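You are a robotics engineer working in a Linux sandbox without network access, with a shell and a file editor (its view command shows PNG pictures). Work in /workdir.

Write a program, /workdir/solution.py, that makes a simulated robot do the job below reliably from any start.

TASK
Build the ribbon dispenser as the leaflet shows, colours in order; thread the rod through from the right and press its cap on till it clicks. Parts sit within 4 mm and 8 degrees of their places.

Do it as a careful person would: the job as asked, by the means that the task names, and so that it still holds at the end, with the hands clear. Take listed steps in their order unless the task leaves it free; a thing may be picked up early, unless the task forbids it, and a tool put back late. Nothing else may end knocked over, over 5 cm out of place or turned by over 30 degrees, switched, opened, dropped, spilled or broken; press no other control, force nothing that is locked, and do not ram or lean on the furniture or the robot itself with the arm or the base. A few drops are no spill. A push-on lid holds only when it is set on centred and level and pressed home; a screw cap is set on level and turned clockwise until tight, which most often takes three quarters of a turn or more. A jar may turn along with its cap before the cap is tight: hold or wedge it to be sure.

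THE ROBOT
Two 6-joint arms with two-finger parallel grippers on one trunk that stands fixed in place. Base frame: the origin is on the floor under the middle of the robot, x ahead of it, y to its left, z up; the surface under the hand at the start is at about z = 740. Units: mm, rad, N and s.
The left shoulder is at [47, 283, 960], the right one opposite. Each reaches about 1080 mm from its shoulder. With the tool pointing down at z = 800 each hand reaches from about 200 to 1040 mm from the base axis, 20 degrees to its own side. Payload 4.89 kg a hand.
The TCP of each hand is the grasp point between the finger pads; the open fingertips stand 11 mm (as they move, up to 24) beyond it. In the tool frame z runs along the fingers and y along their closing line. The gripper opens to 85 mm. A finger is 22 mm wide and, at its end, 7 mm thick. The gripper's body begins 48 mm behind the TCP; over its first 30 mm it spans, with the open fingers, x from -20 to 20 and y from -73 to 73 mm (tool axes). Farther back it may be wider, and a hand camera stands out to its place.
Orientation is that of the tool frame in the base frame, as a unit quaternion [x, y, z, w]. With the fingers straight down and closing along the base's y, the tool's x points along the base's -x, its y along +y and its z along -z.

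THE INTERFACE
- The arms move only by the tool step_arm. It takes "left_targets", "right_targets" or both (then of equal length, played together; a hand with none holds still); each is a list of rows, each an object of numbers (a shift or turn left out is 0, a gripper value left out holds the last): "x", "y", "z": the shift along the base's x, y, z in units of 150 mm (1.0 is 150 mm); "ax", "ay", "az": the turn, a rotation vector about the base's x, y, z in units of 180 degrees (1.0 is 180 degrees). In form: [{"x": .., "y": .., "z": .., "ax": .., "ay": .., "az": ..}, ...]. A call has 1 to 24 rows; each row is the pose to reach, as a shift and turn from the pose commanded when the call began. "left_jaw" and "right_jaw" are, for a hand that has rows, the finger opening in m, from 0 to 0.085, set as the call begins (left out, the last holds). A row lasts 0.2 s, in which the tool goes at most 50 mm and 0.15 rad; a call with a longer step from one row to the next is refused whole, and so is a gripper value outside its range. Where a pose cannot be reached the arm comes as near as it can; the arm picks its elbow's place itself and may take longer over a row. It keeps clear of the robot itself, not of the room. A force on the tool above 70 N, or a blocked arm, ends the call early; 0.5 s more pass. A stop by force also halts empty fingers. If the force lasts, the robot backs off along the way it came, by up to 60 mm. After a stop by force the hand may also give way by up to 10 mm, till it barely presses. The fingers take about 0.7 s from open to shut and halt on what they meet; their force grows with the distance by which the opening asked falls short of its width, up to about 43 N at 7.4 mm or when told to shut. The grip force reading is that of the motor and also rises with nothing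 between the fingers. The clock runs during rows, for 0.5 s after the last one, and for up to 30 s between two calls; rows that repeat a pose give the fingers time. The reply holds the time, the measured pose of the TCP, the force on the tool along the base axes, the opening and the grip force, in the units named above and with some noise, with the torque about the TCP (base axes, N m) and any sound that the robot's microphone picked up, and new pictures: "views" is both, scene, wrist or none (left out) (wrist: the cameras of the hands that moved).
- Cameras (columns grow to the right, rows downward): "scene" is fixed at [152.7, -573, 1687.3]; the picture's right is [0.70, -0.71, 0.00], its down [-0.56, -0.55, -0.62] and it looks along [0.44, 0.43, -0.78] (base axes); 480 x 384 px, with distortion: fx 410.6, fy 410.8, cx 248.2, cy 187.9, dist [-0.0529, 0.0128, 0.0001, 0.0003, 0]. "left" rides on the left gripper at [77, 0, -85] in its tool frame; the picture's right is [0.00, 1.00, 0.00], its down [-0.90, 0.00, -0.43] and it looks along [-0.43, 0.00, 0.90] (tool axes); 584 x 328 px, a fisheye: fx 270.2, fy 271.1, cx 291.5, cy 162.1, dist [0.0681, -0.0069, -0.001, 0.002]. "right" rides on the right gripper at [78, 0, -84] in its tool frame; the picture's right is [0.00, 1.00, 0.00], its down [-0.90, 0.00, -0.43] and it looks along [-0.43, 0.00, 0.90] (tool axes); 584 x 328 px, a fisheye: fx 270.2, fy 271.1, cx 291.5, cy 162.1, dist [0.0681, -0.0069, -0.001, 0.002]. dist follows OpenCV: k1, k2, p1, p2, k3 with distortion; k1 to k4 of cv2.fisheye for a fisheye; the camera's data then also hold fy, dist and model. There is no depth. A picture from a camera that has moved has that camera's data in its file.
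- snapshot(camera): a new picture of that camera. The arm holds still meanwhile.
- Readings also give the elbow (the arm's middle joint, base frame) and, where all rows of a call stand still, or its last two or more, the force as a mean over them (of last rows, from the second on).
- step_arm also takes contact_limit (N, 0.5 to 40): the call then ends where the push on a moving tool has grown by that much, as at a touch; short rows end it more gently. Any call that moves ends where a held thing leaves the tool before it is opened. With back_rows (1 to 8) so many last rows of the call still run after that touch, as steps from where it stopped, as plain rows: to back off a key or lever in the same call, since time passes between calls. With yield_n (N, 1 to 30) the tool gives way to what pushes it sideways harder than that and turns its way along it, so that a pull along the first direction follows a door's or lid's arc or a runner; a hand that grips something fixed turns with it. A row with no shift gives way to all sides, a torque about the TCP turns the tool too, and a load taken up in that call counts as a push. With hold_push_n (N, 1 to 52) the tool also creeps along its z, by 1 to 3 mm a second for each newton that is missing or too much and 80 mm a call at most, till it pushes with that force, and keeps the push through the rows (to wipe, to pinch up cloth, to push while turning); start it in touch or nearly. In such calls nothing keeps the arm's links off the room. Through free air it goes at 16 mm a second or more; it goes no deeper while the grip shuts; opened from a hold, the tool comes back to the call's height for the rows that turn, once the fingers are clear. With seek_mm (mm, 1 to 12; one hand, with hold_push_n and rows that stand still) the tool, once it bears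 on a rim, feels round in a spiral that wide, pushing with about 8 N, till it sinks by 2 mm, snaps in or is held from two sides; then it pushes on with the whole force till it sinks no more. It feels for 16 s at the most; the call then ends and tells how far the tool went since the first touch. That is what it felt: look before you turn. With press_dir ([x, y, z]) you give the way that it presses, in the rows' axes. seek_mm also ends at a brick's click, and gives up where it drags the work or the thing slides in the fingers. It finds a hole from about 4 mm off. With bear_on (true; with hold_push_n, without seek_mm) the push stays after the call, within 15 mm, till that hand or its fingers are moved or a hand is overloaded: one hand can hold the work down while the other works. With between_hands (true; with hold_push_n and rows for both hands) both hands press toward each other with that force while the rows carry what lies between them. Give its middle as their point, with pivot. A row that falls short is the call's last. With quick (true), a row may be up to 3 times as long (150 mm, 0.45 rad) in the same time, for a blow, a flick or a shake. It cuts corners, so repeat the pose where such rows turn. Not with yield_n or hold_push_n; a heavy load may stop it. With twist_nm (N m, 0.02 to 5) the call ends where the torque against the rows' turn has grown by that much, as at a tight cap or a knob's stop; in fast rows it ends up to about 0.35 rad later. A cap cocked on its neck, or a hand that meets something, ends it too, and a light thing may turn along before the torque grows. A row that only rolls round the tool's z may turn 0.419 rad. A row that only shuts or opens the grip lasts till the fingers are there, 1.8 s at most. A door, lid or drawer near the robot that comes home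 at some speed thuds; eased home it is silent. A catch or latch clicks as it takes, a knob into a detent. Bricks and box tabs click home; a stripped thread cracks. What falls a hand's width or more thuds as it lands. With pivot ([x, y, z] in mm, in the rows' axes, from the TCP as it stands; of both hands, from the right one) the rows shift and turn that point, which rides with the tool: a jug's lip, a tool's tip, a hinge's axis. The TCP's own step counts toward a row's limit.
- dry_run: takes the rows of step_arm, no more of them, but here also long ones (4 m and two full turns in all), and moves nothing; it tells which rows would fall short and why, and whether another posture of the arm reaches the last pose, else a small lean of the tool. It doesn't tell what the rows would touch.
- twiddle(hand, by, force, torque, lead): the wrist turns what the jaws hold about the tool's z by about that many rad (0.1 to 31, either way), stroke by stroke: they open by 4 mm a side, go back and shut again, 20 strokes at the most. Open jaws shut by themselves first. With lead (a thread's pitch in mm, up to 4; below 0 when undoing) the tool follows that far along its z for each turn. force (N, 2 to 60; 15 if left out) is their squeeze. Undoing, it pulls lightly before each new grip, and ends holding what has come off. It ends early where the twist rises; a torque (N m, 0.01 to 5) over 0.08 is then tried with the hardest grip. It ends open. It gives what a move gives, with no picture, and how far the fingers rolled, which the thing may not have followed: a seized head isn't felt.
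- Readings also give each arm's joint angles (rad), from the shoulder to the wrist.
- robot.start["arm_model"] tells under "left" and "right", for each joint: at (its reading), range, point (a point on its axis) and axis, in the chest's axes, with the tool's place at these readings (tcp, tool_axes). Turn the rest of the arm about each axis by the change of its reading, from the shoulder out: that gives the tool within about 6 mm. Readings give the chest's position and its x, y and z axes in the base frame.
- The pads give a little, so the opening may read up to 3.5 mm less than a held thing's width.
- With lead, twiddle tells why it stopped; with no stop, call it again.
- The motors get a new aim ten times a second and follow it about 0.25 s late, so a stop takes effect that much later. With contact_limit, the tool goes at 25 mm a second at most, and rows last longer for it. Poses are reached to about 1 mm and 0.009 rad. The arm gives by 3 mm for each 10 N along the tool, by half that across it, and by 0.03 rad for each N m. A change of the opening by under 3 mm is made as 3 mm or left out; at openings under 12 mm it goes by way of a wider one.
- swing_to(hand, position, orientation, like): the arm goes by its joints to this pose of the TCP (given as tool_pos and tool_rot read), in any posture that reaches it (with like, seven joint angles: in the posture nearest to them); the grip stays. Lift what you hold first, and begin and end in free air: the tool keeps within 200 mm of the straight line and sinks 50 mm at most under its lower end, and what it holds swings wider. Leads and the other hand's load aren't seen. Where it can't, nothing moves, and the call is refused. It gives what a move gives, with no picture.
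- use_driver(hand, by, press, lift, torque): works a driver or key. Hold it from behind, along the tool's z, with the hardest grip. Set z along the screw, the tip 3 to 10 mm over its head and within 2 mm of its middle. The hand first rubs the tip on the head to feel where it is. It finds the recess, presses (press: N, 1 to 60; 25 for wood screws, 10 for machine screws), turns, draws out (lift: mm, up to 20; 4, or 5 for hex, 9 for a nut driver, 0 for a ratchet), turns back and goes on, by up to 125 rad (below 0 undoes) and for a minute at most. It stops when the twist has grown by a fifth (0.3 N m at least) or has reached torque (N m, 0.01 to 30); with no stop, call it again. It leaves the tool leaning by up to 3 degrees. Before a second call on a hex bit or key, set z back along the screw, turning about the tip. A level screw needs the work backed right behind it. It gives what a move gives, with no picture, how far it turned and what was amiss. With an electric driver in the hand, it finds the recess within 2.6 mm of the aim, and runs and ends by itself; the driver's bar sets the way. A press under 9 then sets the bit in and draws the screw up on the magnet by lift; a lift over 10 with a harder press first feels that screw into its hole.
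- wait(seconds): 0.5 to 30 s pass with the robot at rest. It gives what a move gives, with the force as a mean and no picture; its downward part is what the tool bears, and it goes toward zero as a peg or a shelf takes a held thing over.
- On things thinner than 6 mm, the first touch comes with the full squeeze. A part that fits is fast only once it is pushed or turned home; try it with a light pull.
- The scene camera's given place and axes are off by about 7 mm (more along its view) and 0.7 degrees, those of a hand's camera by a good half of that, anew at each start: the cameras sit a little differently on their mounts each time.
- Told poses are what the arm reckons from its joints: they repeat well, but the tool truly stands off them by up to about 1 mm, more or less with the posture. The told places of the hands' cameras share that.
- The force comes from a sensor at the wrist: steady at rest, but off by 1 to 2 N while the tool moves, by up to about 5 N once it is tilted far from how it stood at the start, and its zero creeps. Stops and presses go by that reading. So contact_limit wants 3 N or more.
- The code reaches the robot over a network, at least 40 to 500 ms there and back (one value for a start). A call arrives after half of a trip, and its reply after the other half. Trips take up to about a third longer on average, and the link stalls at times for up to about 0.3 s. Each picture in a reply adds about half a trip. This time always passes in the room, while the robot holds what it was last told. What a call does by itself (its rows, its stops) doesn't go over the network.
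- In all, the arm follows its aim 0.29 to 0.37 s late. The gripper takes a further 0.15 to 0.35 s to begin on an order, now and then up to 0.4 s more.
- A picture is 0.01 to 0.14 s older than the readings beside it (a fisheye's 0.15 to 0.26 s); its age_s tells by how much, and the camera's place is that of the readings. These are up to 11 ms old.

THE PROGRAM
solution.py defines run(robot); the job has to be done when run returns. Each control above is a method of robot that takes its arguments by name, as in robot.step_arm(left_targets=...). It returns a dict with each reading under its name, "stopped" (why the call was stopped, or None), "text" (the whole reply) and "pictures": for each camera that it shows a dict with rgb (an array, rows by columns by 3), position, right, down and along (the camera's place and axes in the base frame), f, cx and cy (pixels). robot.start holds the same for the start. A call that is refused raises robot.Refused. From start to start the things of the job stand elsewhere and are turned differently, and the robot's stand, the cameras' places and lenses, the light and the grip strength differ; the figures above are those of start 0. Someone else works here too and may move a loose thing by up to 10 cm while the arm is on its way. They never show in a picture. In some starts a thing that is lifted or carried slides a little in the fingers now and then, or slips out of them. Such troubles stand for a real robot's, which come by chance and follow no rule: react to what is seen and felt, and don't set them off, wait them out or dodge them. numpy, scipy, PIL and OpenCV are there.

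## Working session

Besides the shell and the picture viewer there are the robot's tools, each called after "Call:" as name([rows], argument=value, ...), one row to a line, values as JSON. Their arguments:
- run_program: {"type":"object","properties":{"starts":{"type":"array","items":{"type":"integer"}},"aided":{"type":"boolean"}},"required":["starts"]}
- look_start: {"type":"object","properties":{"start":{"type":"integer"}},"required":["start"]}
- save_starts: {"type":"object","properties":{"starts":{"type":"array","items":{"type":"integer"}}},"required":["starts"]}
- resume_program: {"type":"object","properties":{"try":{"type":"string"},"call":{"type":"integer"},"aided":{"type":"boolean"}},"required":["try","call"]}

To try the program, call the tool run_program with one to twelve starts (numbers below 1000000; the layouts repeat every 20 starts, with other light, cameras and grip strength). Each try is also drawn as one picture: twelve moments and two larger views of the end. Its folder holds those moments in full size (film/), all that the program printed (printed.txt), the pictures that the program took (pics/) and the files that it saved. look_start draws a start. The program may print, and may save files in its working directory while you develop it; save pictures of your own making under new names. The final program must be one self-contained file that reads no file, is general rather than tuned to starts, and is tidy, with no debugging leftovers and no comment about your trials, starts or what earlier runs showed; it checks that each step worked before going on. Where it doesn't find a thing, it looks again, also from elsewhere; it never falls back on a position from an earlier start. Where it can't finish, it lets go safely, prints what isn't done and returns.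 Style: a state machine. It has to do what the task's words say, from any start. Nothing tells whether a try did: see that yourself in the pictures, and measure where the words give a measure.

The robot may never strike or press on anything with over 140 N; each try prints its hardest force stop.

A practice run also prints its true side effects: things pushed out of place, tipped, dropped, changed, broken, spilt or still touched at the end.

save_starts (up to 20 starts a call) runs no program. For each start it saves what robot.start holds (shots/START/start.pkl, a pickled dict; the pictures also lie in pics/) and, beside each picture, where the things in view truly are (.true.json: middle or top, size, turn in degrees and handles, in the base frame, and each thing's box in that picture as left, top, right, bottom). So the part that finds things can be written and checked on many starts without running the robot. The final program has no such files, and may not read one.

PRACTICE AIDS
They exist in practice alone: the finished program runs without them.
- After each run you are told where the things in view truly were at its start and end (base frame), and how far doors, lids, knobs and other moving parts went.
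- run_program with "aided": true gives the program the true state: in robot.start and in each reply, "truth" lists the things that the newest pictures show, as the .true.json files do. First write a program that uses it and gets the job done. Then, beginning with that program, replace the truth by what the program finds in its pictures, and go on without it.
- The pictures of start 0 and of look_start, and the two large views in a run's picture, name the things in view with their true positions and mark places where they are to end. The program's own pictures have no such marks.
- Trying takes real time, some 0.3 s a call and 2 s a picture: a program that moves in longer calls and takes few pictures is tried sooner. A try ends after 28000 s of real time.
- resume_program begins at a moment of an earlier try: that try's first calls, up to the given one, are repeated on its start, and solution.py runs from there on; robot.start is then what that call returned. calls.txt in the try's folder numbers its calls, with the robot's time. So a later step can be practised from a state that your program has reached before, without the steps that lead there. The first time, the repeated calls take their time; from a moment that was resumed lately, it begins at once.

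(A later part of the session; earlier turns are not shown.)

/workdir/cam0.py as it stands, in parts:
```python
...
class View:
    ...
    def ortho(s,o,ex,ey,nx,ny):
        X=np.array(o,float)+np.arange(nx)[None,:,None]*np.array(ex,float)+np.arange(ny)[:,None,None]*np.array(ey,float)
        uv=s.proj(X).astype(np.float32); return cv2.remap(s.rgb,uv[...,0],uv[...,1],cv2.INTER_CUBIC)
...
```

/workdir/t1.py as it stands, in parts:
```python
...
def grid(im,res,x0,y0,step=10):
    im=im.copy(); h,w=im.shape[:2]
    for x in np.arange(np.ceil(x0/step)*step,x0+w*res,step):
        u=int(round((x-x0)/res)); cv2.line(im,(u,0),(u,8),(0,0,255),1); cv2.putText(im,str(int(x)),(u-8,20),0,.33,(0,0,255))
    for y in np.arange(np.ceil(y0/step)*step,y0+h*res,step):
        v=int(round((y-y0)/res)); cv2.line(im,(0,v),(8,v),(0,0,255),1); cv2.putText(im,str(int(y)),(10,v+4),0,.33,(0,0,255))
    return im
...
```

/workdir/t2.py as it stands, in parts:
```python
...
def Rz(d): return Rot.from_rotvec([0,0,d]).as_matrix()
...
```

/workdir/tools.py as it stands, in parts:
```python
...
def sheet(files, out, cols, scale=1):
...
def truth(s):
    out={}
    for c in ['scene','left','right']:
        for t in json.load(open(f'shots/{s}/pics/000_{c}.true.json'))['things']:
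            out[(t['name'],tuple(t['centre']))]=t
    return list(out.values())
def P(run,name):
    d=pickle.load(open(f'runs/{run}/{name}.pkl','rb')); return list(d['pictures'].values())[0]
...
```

```bash
cd /workdir; ls; cat tools.py; cat cam0.py; cat ex/lib0.py
```

```text
cam0.py
ex
pics
runs
shots
solution.py
start0
t1.py
t2.py
t3.py
tools.py
v
import numpy as np, cv2, json, pickle
from PIL import Image
def sheet(files, out, cols, scale=1):
    ims=[np.array(Image.open(f).convert('RGB')) if isinstance(f,str) else f for f in files]
    ims=[cv2.resize(i,None,fx=scale,fy=scale,interpolation=cv2.INTER_CUBIC if scale>=1 else cv2.INTER_AREA) for i in ims]
    h=max(i.shape[0] for i in ims); w=max(i.shape[1] for i in ims)
    rows=(len(ims)+cols-1)//cols
    S=np.zeros((rows*h,cols*w,3),np.uint8)
    for k,i in enumerate(ims):
        S[k//cols*h:k//cols*h+i.shape[0],k%cols*w:k%cols*w+i.shape[1]]=i
    Image.fromarray(S).save(out)
def truth(s):
    out={}
    for c in ['scene','left','right']:
        for t in json.load(open(f'shots/{s}/pics/000_{c}.true.json'))['things']:
            out[(t['name'],tuple(t['centre']))]=t
    return list(out.values())
def P(run,name):
    d=pickle.load(open(f'runs/{run}/{name}.pkl','rb')); return list(d['pictures'].values())[0]
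def scatter(S,ix,xl,yl,W=800,H=700):
    im=np.full((H,W,3),255,np.uint8)
    cols=[(0,0,0),(230,120,0),(0,0,255),(0,200,200),(150,150,150),(0,160,0),(255,0,0),(200,200,0),(160,0,200),(110,60,0),(255,100,200),(100,200,100),(0,80,120),(255,160,120)]
    def f(x,y): return int((x-xl[0])/(xl[1]-xl[0])*W),int(H-(y-yl[0])/(yl[1]-yl[0])*H)
    for x in np.arange(-3,3,.2):
        cv2.line(im,f(x,-9),f(x,9),(225,225,225)); cv2.line(im,f(-9,x),f(9,x),(225,225,225))
        cv2.putText(im,'%.1f'%x,(f(x,0)[0],H-4),0,.35,(0,0,0)); cv2.putText(im,'%.1f'%x,(2,f(0,x)[1]),0,.35,(0,0,0))
    for i,(k,x) in enumerate(S.items()):
        for p in x: cv2.circle(im,f(*ix(p)),2,cols[i%14],-1)
        cv2.putText(im,k,(W-130,15+i*15),0,.45,cols[i%14])
    return im
import numpy as np, cv2, pickle
from scipy.spatial.transform import Rotation as Rot
from scipy.optimize import least_squares
from tools import *
class View:
    def __init__(s,p,delta=None):
        s.rgb=p['rgb']; s.C0=np.array(p['position'],float); R=np.c_[p['right'],p['down'],p['along']]
        u,_,vt=np.linalg.svd(R); s.R0=u@vt; s.f=np.array([p['f'],p['fy']]); s.c=np.array([p['cx'],p['cy']]); s.k=np.array(p['dist'])
        s.set(np.zeros(6) if delta is None else delta)
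    def set(s,d):
        s.C=s.C0+s.R0@d[:3]; s.R=s.R0@Rot.from_rotvec(d[3:6]).as_matrix()
    def proj(s,X):
        q=(np.asarray(X,float)-s.C)@s.R; r=np.hypot(q[...,0],q[...,1])+1e-12; t=np.arctan2(r,q[...,2]); t2=t*t; k=s.k
        td=t*(1+t2*(k[0]+t2*(k[1]+t2*(k[2]+t2*k[3]))))
        return q[...,:2]*(td/r)[...,None]*s.f+s.c
    def ray(s,uv):
        m=(np.asarray(uv,float)-s.c)/s.f; td=np.linalg.norm(m,axis=-1)+1e-12; t=td.copy(); k=s.k
        for _ in range(8):
            t2=t*t; t=td/(1+t2*(k[0]+t2*(k[1]+t2*(k[2]+t2*k[3]))))
        return np.concatenate([m*(np.sin(t)/td)[...,None],np.cos(t)[...,None]],-1)@s.R.T
    def hit(s,uv,z):
        r=s.ray(uv); return s.C+r*((z-s.C[2])/r[...,2])[...,None]
    def ortho(s,o,ex,ey,nx,ny):
        X=np.array(o,float)+np.arange(nx)[None,:,None]*np.array(ex,float)+np.arange(ny)[:,None,None]*np.array(ey,float)
        uv=s.proj(X).astype(np.float32); return cv2.remap(s.rgb,uv[...,0],uv[...,1],cv2.INTER_CUBIC)
def sift_ba(views,z=750,verbose=True):
    sift=cv2.SIFT_create(contrastThreshold=0.012,edgeThreshold=8); F=[]
    for v in views:
        c=v.hit([291,110],z); res=.8; n=600; o=c-[n*res/2,n*res/2,0]
        im=cv2.cvtColor(v.ortho(o,[res,0,0],[0,res,0],n,n),cv2.COLOR_RGB2GRAY)
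        kp,de=sift.detectAndCompute(im,None)
        X=o+np.array([[k.pt[0]*res,k.pt[1]*res,0] for k in kp])-[.25*res,.25*res,0]; uv=v.proj(X)
        ok=(uv[:,0]>25)&(uv[:,0]<560)&(uv[:,1]>5)&(uv[:,1]<190)&(np.array([k.size for k in kp])<12)
        F.append((X[ok],uv[ok],de[ok]))
    M=[]
    for i in range(len(F)):
        for j in range(i):
            D=np.linalg.norm(F[i][2][:,None]-F[j][2][None],axis=2); G=np.linalg.norm(F[i][0][:,None]-F[j][0][None],axis=2)
            D[G>25]=1e4; b=D.argmin(1); Ds=np.sort(D,1); ok=(Ds[:,0]<220)&(Ds[:,0]<.75*Ds[:,1])
            if ok.sum(): M.append((i,j,F[i][1][ok],F[j][1][b[ok]]))
    def res(d):
        for v in views: v.set(d)
        out=[]
        for i,j,a,b in M:
            ra,rb=views[i].ray(a),views[j].ray(b); n=np.cross(ra,rb); n/=np.linalg.norm(n,axis=1)[:,None]
            out.append(n@(views[j].C-views[i].C))
        return np.concatenate(out)
    d=np.zeros(6)
    for fs in (3,1,.3):
        d=least_squares(res,d,loss='cauchy',f_scale=fs,x_scale=[1,1,1,.005,.005,.005]).x
    r=res(d)
    if verbose: print(len(r),'median',np.median(abs(r)),'delta',d[:3].round(2),np.degrees(d[3:]).round(3))
    return d
import numpy as np, cv2, pickle
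from scipy.spatial.transform import Rotation as Rot
def rv(v): return Rot.from_rotvec(v).as_matrix()
def Rz(d): return rv([0,0,np.radians(d)])
def Ry(d): return rv([0,np.radians(d),0])
def Rx(d): return rv([np.radians(d),0,0])
DOWN=np.diag([-1.,1,-1])
CAMP=np.array([77.,0,-85]); CAMA=np.array([-.43,0,.903])
class Arm:
    def __init__(s,robot,side):
        s.r=robot; s.side=side; s.last=robot.start; s.take(robot.start); s.cp=s.p.copy(); s.cR=s.R.copy(); s.n=0
    def take(s,d):
        s.last=d; s.p=np.array(d[s.side+'_tool_pos'],float); s.R=Rot.from_quat(d[s.side+'_tool_rot']).as_matrix()
    def go(s,p,R=None,jaw=None,step=45,views=None,**kw):
        p=np.array(p,float); R=s.cR if R is None else R
        dp=p-s.cp; w=Rot.from_matrix(R@s.cR.T).as_rotvec()
        n=max(1,int(np.ceil(max(np.linalg.norm(dp)/step,np.linalg.norm(w)/.14))))
        k=0
        while k<n:
            m=min(24,n-k)
            rows=[dict(zip(('x','y','z','ax','ay','az'),map(float,np.r_[dp*i/n/150,w*i/n/np.pi]))) for i in range(1,m+1)]
            a={s.side+'_targets':rows}; a.update(kw)
            if jaw is not None: a[s.side+'_jaw']=jaw/1000
            if views and k+m==n: a['views']=views
            d=s.r.step_arm(**a); s.take(d)
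            s.cp=s.cp+dp*m/n; s.cR=rv(w*m/n)@s.cR; k+=m
            if d['stopped']:
                print('STOP',d['stopped']); s.cp=s.p.copy(); s.cR=s.R.copy(); break
        e=s.p-p
        print(s.side,'go',p.round(1),'err',e.round(2),np.degrees(Rot.from_matrix(s.R@R.T).as_rotvec()).round(2),'t',d['clock'])
        return d
    def snap(s,name,cam=None):
        d=s.r.snapshot(camera=cam or s.side)
        pickle.dump(d,open(f'{name}.pkl','wb')); return d
    def lookat(s,target,dist,yaw,tilt=0,off=12):
        # tool tilt about own y ; target put off degrees above the picture's centre
        R=Rz(yaw)@Ry(-tilt)@DOWN
        a=R@Ry(off)@CAMA
        s.go(np.array(target)-a*dist-R@CAMP,R)
```

```bash
cd /workdir; cat t1.py; cat t2.py; cat ex/e3.py; ls runs; ls shots/0 shots/0/pics; cat shots/0/pics/*scene.true.json | head -c 5000
```

```text
from cam0 import *
r='003_start8'
V={n:View(P(r,n)) for n in ['b0','b1','b2','b3','b4','b5','b6']}
def grid(im,res,x0,y0,step=10):
    im=im.copy(); h,w=im.shape[:2]
    for x in np.arange(np.ceil(x0/step)*step,x0+w*res,step):
        u=int(round((x-x0)/res)); cv2.line(im,(u,0),(u,8),(0,0,255),1); cv2.putText(im,str(int(x)),(u-8,20),0,.33,(0,0,255))
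    for y in np.arange(np.ceil(y0/step)*step,y0+h*res,step):
        v=int(round((y-y0)/res)); cv2.line(im,(0,v),(8,v),(0,0,255),1); cv2.putText(im,str(int(y)),(10,v+4),0,.33,(0,0,255))
    return im
if __name__=='__main__':
  res=.25
  ims=[grid(V[n].ortho([622-62,7+112,760],[0,-res,0],[res,0,0],int(224/res),int(124/res)),res,-112,-62) for n in ['b0','b4']]
  sheet(ims,'v/a.png',2)
from cam0 import *
from scipy.ndimage import gaussian_filter1d
def Rz(d): return Rot.from_rotvec([0,0,d]).as_matrix()
def seg(a,b,n):
    a,b=np.array(a,float),np.array(b,float); s=(np.arange(n)+1)/(n+1)
    return np.c_[a+s[:,None]*(b-a),np.tile((b-a)/np.linalg.norm(b-a),(n,1))]
def rect(cx,cy,z,lx,ly,nx,ny):
    x0,x1,y0,y1=cx-lx/2,cx+lx/2,cy-ly/2,cy+ly/2
    return np.r_[seg([x0,y0,z],[x1,y0,z],nx),seg([x1,y0,z],[x1,y1,z],ny),seg([x1,y1,z],[x0,y1,z],nx),seg([x0,y1,z],[x0,y0,z],ny)]
def place(S,x,y,yaw):
    R=Rz(yaw); return np.c_[S[:,:3]@R.T+[x,y,0],S[:,3:]@R.T]
def measure(v,S,W,thr=4):
    uv=v.proj(S[:,:3]); t=v.proj(S[:,:3]+.3*S[:,3:])-uv; t/=np.linalg.norm(t,axis=1)[:,None]; n=np.c_[t[:,1],-t[:,0]]
    ok=(uv[:,0]>20)&(uv[:,0]<564)&(uv[:,1]>5)&(uv[:,1]<192)
    k=np.arange(-2*W-4,2*W+5)*.5; im=v.rgb.astype(np.float32); pr=0
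    for o in (-1,0,1):
        m=(uv[:,None]+k[None,:,None]*n[:,None]+o*t[:,None]).astype(np.float32); pr=pr+cv2.remap(im,m[...,0],m[...,1],cv2.INTER_CUBIC)/3
    g=np.linalg.norm(gaussian_filter1d(pr,1.2,axis=1,order=1),axis=2)*2
    pk=np.zeros_like(g); pk[:,1:-1]=(g[:,1:-1]>g[:,:-2])&(g[:,1:-1]>=g[:,2:]); pk[:,abs(k)>W]=0
    sc=pk*np.minimum(g,40)*np.exp(-.5*(k/(W*.6))**2); i=sc.argmax(1).clip(1,len(k)-2); a=np.arange(len(i))
    off=k[i]+.5*.5*(g[a,i-1]-g[a,i+1])/(g[a,i-1]-2*g[a,i]+g[a,i+1]-1e-9)
    ok&=(sc.max(1)>0)&(g[a,i]>thr)
    return ok,uv+off[:,None]*n,n
def solve(views,fn,p,free,Ws=(8,5,3,2,2),d=None,cal=True):
    d=np.zeros(6) if d is None else d.copy(); p=dict(p)
    for W in Ws:
        for v in views: v.set(d)
        S=fn(p); M=[measure(v,S,W) for v in views]
        def res(x):
            q=dict(p); q.update(zip(free,x[6:])); S=fn(q); out=[]
            for v,(ok,m,n) in zip(views,M):
                v.set(x[:6] if cal else d); out.append(((v.proj(S[ok,:3])-m[ok])*n[ok]).sum(1))
            return np.concatenate(out+[x[:6]/[50,50,50,.1,.1,.1]])
        x=least_squares(res,np.r_[d,[p[k] for k in free]],loss='cauchy',f_scale=W/8,x_scale='jac').x
        if cal: d=x[:6]
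        p.update(zip(free,x[6:])); r=res(x)
    print(len(r),'med',np.median(abs(r)).round(3),d[:3].round(2),np.degrees(d[3:]).round(3),{k:round(float(p[k]),3) for k in free})
    return d,p
def draw(v,S,sc=3):
    im=cv2.resize(v.rgb,None,fx=sc,fy=sc,interpolation=cv2.INTER_CUBIC)
    for u in v.proj(S[:,:3]): cv2.circle(im,tuple(int(a) for a in np.round((u+.5)*sc-.5)),1,(0,255,255),-1)
    return im
def base(p):
    S=[rect(0,0,p['top'],p['L'],p['W'],60,30)]
    for i in range(4): S.append(rect((i-1.5)*p['pitch'],p['cy'],p['top'],p['dw'],p['dl'],1,8))
    for s in (-1,1): S.append(seg([s*p['eo'],p['cy']-22,p['top']],[s*p['eo'],p['cy']+22,p['top']],12))
    for s in (-1,1):
        for t in (-1,1): S.append(seg([s*p['eo'],p['cy']+t*p['el']/2,p['top']],[s*(p['eo']-7),p['cy']+t*p['el']/2,p['top']],2))
    return place(np.concatenate(S),p['x'],p['y'],p['yaw'])
def board(p): return place(rect(0,0,p['bz'],p['bL'],p['bW'],60,60),p['bx'],p['by'],p['byaw'])
if __name__=='__main__':
    r='003_start8'
    V={n:View(P(r,n)) for n in ['a0','b0','b1','b2','b3','b4','b5','b6','c0','c1','c2','c3','d0','d1']}
    p=dict(top=757,L=210,W=110,pitch=33,cy=8,dw=5,dl=41,eo=87,el=51,x=622,y=7,yaw=-np.pi/2)
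    vs=[V[n] for n in V if n[0]=='b']
    d,p=solve(vs,lambda p:base(p)[:180],p,['x','y','yaw','top'])
    d,p=solve(vs,base,p,['x','y','yaw','top','pitch','cy','dw','dl','eo','el'],d=d,Ws=(3,2,2))
    d,p=solve(vs,base,p,['x','y','yaw','top','pitch','cy','dw','dl','eo','el','L','W'],d=d,Ws=(2,2))
    np.save('v/dl.npy',d)
    sheet([draw(V[n],base(p),2)[:460,180:1000] for n in ['b1','b2']],'v/a.png',2)
def both(robot,L,R,pl,Rl,pr_,Rr,name):
    ds=[(a,np.array(p)-a.cp,Rot.from_matrix(Q@a.cR.T).as_rotvec()) for a,p,Q in ((L,pl,Rl),(R,pr_,Rr))]
    n=max(1,int(np.ceil(max(max(np.linalg.norm(dp)/45,np.linalg.norm(w)/.14) for _,dp,w in ds))))
    kw={a.side+'_targets':[dict(zip(('x','y','z','ax','ay','az'),map(float,np.r_[dp*i/n/150,w*i/n/np.pi]))) for i in range(1,n+1)] for a,dp,w in ds}
    d=robot.step_arm(**kw)
    for a,dp,w in ds: a.take(d); a.cp=a.cp+dp; a.cR=rv(w)@a.cR
    if d['stopped'] or np.linalg.norm(L.p-L.cp)>2 or np.linalg.norm(R.p-R.cp)>2: print(name,d['stopped'],L.p-L.cp,R.p-R.cp)
    if name:
        out={'r':d}
        for c in ('left','right'): out[c]=robot.snapshot(camera=c)
        pickle.dump(out,open(name+'.pkl','wb'))
        return out['left']['truth']+out['right']['truth']
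def cam(c,yaw,tilt):
    R=Rz(yaw)@Ry(-tilt)@DOWN
    return np.array(c)-R@CAMP,R
def at(t,dist,yaw,tilt):
    R=Rz(yaw)@Ry(-tilt)@DOWN
    return np.array(t)-R@Ry(12)@CAMA*dist-R@CAMP,R
def run(robot):
    L=Arm(robot,'left'); R=Arm(robot,'right')
    T=both(robot,L,R,*cam([660,430,1200],-80,-12),*cam([660,-150,1200],-80,-12),'s0')
    both(robot,L,R,*cam([620,300,1180],0,-12),*cam([620,-300,1180],0,-12),None)
    T+=both(robot,L,R,*cam([660,150,1200],80,-12),*cam([660,-430,1200],80,-12),'s1')
    T+=robot.start['truth']
    e=[t for t in T if t['name']=='end plate'][:2]; rod=[t for t in T if t['name']=='headed rod'][0]
    bl=np.mean([t['centre'] for t in e],0)+Rz(e[0]['yaw'])@[50,0,0]; bl[2]=754
    br=np.array(rod['centre'])+Rz(rod['yaw']+3)@[0,102,0]; br[2]=754
    for i,(o,dist,yaw,tilt) in enumerate([([-20,-60,0],260,60,-12),([-70,0,0],240,0,15),([-20,60,0],260,-60,-12)]):
        both(robot,L,R,*at(bl+o,dist,yaw,tilt),*at(br+o,dist,yaw,tilt),f'c{i}')
    if abs(robot.start['left_tool_pos'][0]-594.9)<.5:
        R.go([600,-400,1000],DOWN)
        p=np.array([600,50,900.]); L.go(p,DOWN)
        for k in range(3): L.go(p)
        for k in range(4): L.go(p+[.3*k+.3,0,0])
        for k in range(3): L.go(p+[0,0,20]); L.go(p)
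        for k in range(4): L.go(L.cp+p-L.p,rv(Rot.from_matrix(DOWN@L.R.T).as_rotvec())@L.cR); print('   true err',(L.p-p).round(2),np.degrees(Rot.from_matrix(DOWN@L.R.T).as_rotvec()).round(2))
        for k in range(4): L.go(L.cp-[0,0,8]); print('   true err',(L.p-p).round(2))
002_start8
003_start8
004_start8
005_start0
006_start10
006_start12
006_start13
006_start15
006_start18
006_start2
006_start4
006_start9
shots/0:
pics
start.pkl

shots/0/pics:
000_left.json
000_left.png
000_left.true.json
000_right.json
000_right.png
000_right.true.json
000_scene.json
000_scene.png
000_scene.true.json
{"time_s": 0.0, "things": [{"name": "dispenser base", "centre": [592.0, -64.0, 758.0], "size": [210.0, 110.0, 36.0], "yaw": -110.0, "tilt": 0, "foot_top_z": [740.0, 776.0], "box": [197, 182, 259, 246]}, {"name": "end plate", "centre": [632.0, 324.0, 776.0], "size": [8.0, 50.0, 63.0], "yaw": -94.0, "tilt": 0, "foot_top_z": [744.0, 807.0], "box": [148, 128, 163, 146]}, {"name": "end plate", "centre": [627.0, 263.0, 776.0], "size": [8.0, 50.0, 63.0], "yaw": -94.0, "tilt": 0, "foot_top_z": [744.0, 807.0], "box": [158, 138, 174, 156]}, {"name": "plywood divider", "centre": [712.0, 318.0, 773.0], "size": [4.0, 40.0, 58.0], "yaw": -94.0, "tilt": 0, "foot_top_z": [744.0, 802.0], "box": [170, 118, 182, 134]}, {"name": "plywood divider", "centre": [707.0, 264.0, 773.0], "size": [4.0, 40.0, 58.0], "yaw": -94.0, "tilt": 0, "foot_top_z": [744.0, 802.0], "box": [179, 127, 191, 142]}, {"name": "plywood divider", "centre": [703.0, 210.0, 773.0], "size": [4.0, 40.0, 58.0], "yaw": -94.0, "tilt": 0, "foot_top_z": [744.0, 802.0], "box": [190, 135, 202, 151]}, {"name": "plywood divider", "centre": [699.0, 156.0, 773.0], "size": [4.0, 40.0, 58.0], "yaw": -94.0, "tilt": 0, "foot_top_z": [744.0, 802.0], "box":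 [200, 145, 211, 160]}, {"name": "taped ribbon roll", "centre": [703.0, -273.0, 763.0], "size": [57.0, 57.0, 25.0], "yaw": 11.0, "tilt": 25, "foot_top_z": [738.0, 788.0]}, {"name": "taped ribbon roll", "centre": [546.0, -296.0, 766.0], "size": [57.0, 57.0, 25.0], "yaw": -168.0, "tilt": 0, "foot_top_z": [754.0, 779.0]}, {"name": "taped ribbon roll", "centre": [439.0, -217.0, 759.0], "size": [57.0, 57.0, 25.0], "yaw": 5.0, "tilt": 14, "foot_top_z": [740.0, 779.0]}, {"name": "taped ribbon roll", "centre": [556.0, -377.0, 766.0], "size": [57.0, 57.0, 25.0], "yaw": 170.0, "tilt": 0, "foot_top_z": [754.0, 779.0], "box": [295, 284, 319, 308]}, {"name": "taped ribbon roll", "centre": [662.0, -538.0, 752.0], "size": [57.0, 57.0, 25.0], "yaw": -49.0, "tilt": 0, "foot_top_z": [740.0, 765.0], "box": [373, 298, 400, 325]}, {"name": "headed rod", "centre": [463.0, -363.0, 768.0], "size": [22.0, 22.0, 202.0], "yaw": -92.0, "tilt": 90, "foot_top_z": [757.0, 779.0], "box": [269, 311, 314, 350]}, {"name": "ribbon guide", "centre": [508.0, 196.0, 767.0], "size": [196.0, 16.0, 26.0], "yaw": 86.0, "tilt": 0, "foot_top_z": [754.0, 780.0], "box": [131, 161, 170, 203]}, {"name": "rod cap", "centre": [642.0, 215.0, 764.0], "size": [22.0, 22.0, 20.0], "yaw": 139.0, "tilt": 0, "foot_top_z": [754.0, 774.0], "box": [176, 150, 184, 159]}, {"name": "ribbon board", "centre": [565.0, -358.0, 755.0], "size": [230.0, 260.0, 30.0], "yaw": -88.0, "tilt": 0, "foot_top_z": [740.0, 770.0], "box": [258, 265, 371, 363]}]}
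```

View /workdir/start0/pics/000_scene.png

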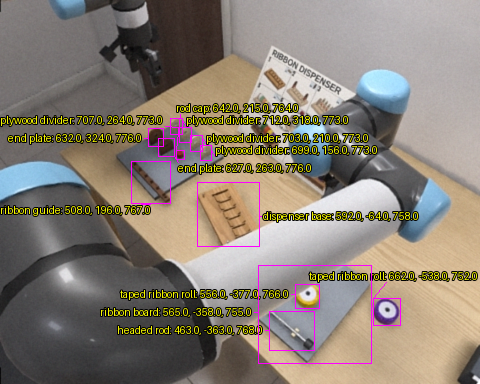

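```bash
cd /workdir; python -c "
from tools import *
ims=[]
for s in ['006_start2','006_start12']:
    for n in ['s0','s1']:
        d=pickle.load(open(f'runs/{s}/{n}.pkl','rb'))
        for c in ['left','right']: ims.append(d[c]['pictures'][c]['rgb'])
sheet(ims,'v/a.png',2,1)
"
```

```text
(no output)
```

View /workdir/v/a.png

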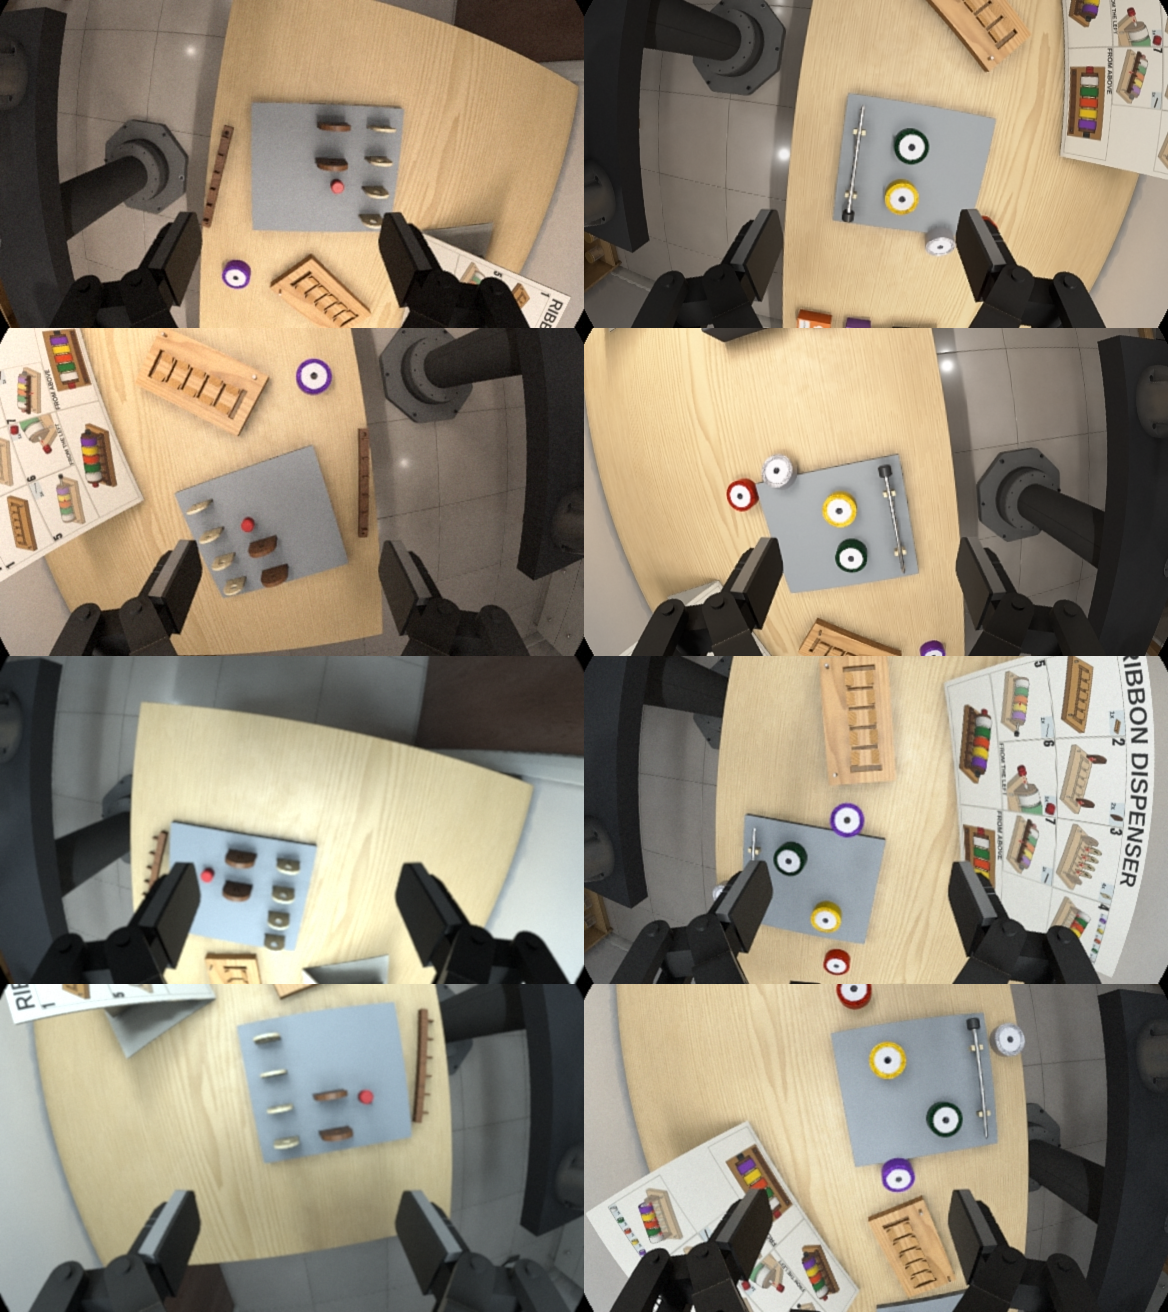

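```bash
cd /workdir; ls v runs/003_start8 runs/004_start8 runs/002_start8; python -c "
from tools import *
ims=[P('003_start8',n)['rgb'][:230,100:484] for n in ['c0','c1','c2','c3','d0','d1','d2','e0','e1','e2','e3','e4']]
sheet(ims,'v/a.png',3,1.15)
"
```

```text
runs/002_start8:
pics

runs/003_start8:
a0.pkl
a1.pkl
a2.pkl
a3.pkl
b0.pkl
b1.pkl
b2.pkl
b3.pkl
b4.pkl
b5.pkl
b6.pkl
c0.pkl
c1.pkl
c2.pkl
c3.pkl
calls.txt
d0.pkl
d1.pkl
d2.pkl
e0.pkl
e1.pkl
e2.pkl
e3.pkl
e4.pkl
film
film.png
pics
printed.txt
solution.py

runs/004_start8:
calls.txt
film
film.png
g0.pkl
g1.pkl
k0.pkl
k1.pkl
k2.pkl
k3.pkl
p0.pkl
p1.pkl
p2.pkl
p3.pkl
pics
printed.txt
solution.py
w0.pkl

v:
a.png
b.png
c.png
d_b6.npy
d_d2.npy
d_e4.npy
dl.npy
dr.npy
```

View /workdir/v/a.png

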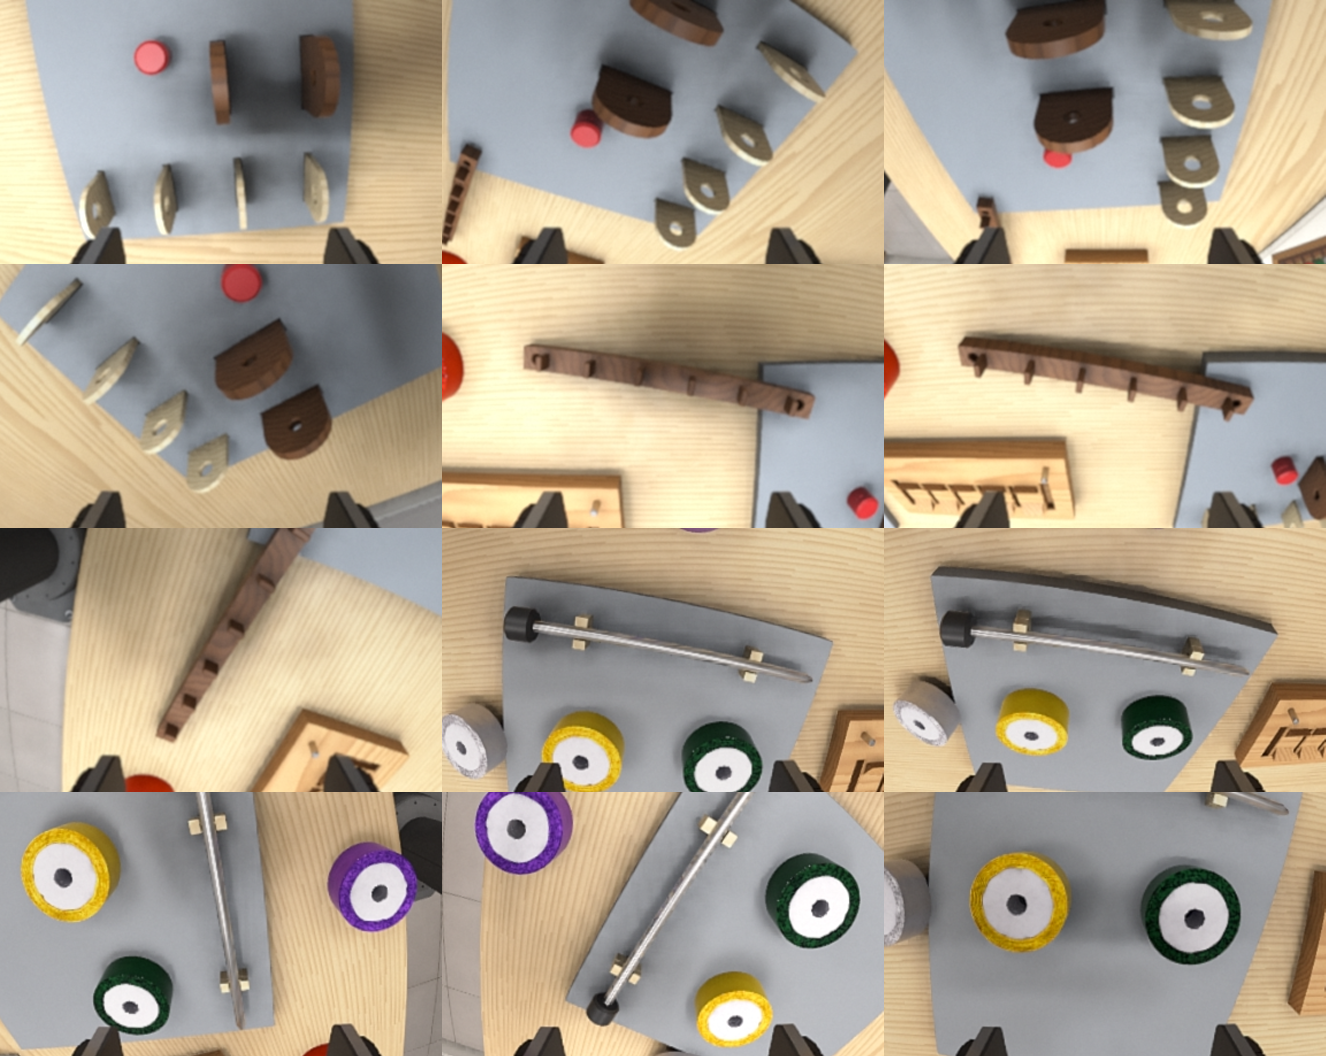

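```bash
cd /workdir; cat > t3.py <<'E'
from t2 import *
from t1 import grid
dl=np.load('v/dl.npy'); dr=np.load('v/dr.npy')
T=truth(8)
for t in T: print(t['name'],t['centre'],t['size'],t['yaw'],t['tilt'],t['foot_top_z'])
g=[t for t in T if t['name']=='ribbon guide'][0]
c=np.array(g['centre'],float); yaw=np.radians(g['yaw'])
ims=[]
for sg in (1,):
  R=Rz(yaw)@Rot.from_rotvec([0,-np.radians(g['tilt'])*sg,0]).as_matrix()
  for n in ['d0','d1','d2']:
    v=View(P('003_start8',n),dl); res=.17
    ims.append(grid(v.ortho(c+R@[-110,-25,-1],R@[res,0,0],R@[0,res,0],int(220/res),int(50/res)),res,-110,-25))
    print(R.T@(v.C-c))
sheet(ims,'v/a.png',1)
E
python t3.py
```

```text
dispenser base [622.0, 7.0, 758.0] [210.0, 110.0, 36.0] -90.0 0 [740.0, 776.0]
end plate [594.0, 418.0, 776.0] [8.0, 50.0, 63.0] -85.0 0 [744.0, 807.0]
end plate [599.0, 358.0, 776.0] [8.0, 50.0, 63.0] -85.0 0 [744.0, 807.0]
plywood divider [673.0, 426.0, 773.0] [4.0, 40.0, 58.0] -85.0 0 [744.0, 802.0]
plywood divider [678.0, 372.0, 773.0] [4.0, 40.0, 58.0] -85.0 0 [744.0, 802.0]
plywood divider [683.0, 318.0, 773.0] [4.0, 40.0, 58.0] -85.0 0 [744.0, 802.0]
plywood divider [688.0, 265.0, 773.0] [4.0, 40.0, 58.0] -85.0 0 [744.0, 802.0]
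taped ribbon roll [584.0, -399.0, 759.0] [57.0, 57.0, 25.0] 84.0 15 [739.0, 780.0]
taped ribbon roll [599.0, -200.0, 766.0] [57.0, 57.0, 25.0] 49.0 0 [754.0, 779.0]
taped ribbon roll [472.0, -36.0, 752.0] [57.0, 57.0, 25.0] 8.0 0 [740.0, 765.0]
taped ribbon roll [589.0, -301.0, 766.0] [57.0, 57.0, 25.0] -102.0 0 [754.0, 779.0]
taped ribbon roll [412.0, -219.0, 752.0] [57.0, 57.0, 25.0] -80.0 0 [740.0, 765.0]
headed rod [513.0, -241.0, 768.0] [22.0, 22.0, 202.0] -106.0 90 [757.0, 779.0]
ribbon guide [486.0, 147.0, 761.0] [196.0, 16.0, 26.0] -99.0 5 [740.0, 783.0]
rod cap [583.0, 314.0, 764.0] [22.0, 22.0, 20.0] -10.0 0 [754.0, 774.0]
ribbon board [613.0, -260.0, 755.0] [230.0, 260.0, 30.0] -102.0 0 [740.0, 770.0]
[ 26.7395191  -46.18296771 205.38042663]
[  36.6638459  -128.59323176  164.76163335]
[-53.88298969 -41.26913797 200.71173256]
```

View /workdir/v/a.png

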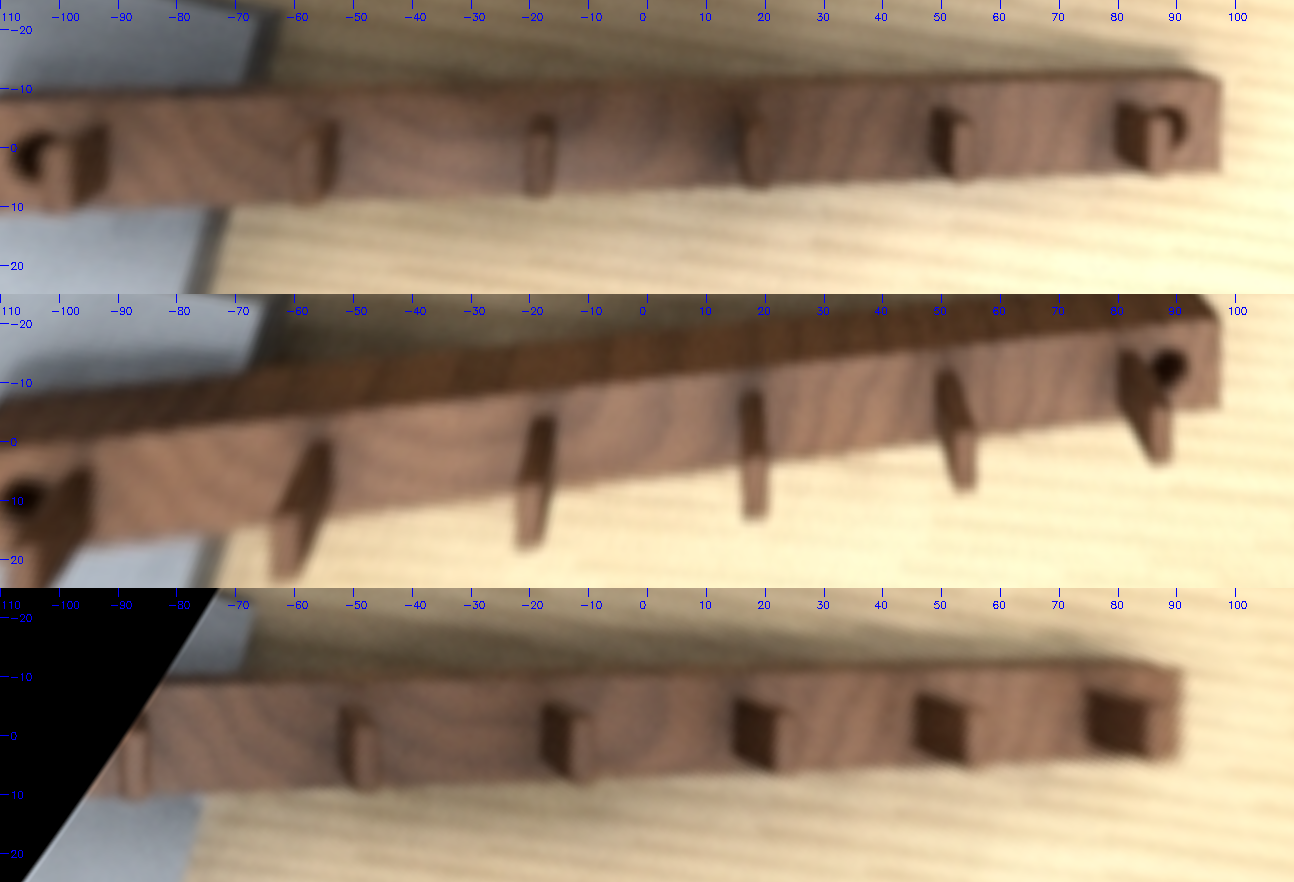

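```bash
cd /workdir; cat > t3.py <<'E'
from t2 import *
from t1 import grid
dl=np.load('v/dl.npy'); dr=np.load('v/dr.npy')
T=truth(8)
g=[t for t in T if t['name']=='ribbon guide'][0]
c=np.array(g['centre'],float); yaw=np.radians(g['yaw'])
ims=[]
R=Rz(yaw)@Rot.from_rotvec([0,np.radians(g['tilt']),0]).as_matrix()
for n,z in [('d0',-1),('d1',-1),('d0',13),('d1',13)]:
    v=View(P('003_start8',n),dl); res=.17
    ims.append(grid(v.ortho(c+R@[-110,-20,z],R@[res,0,0],R@[0,res,0],int(220/res),int(36/res)),res,-110,-20,5 if 0 else 10))
g=[t for t in T if t['name']=='headed rod'][0]
c=np.array(g['centre'],float); R=Rz(np.radians(g['yaw']))
for n in ['e0','e1']:
    v=View(P('003_start8',n),dr)
    ims.append(grid(v.ortho(c+R@[-110,-20,0],R@[res,0,0],R@[0,res,0],int(220/res),int(36/res)),res,-110,-20))
sheet(ims,'v/a.png',1)
E
python t3.py
```

```text
(no output)
```

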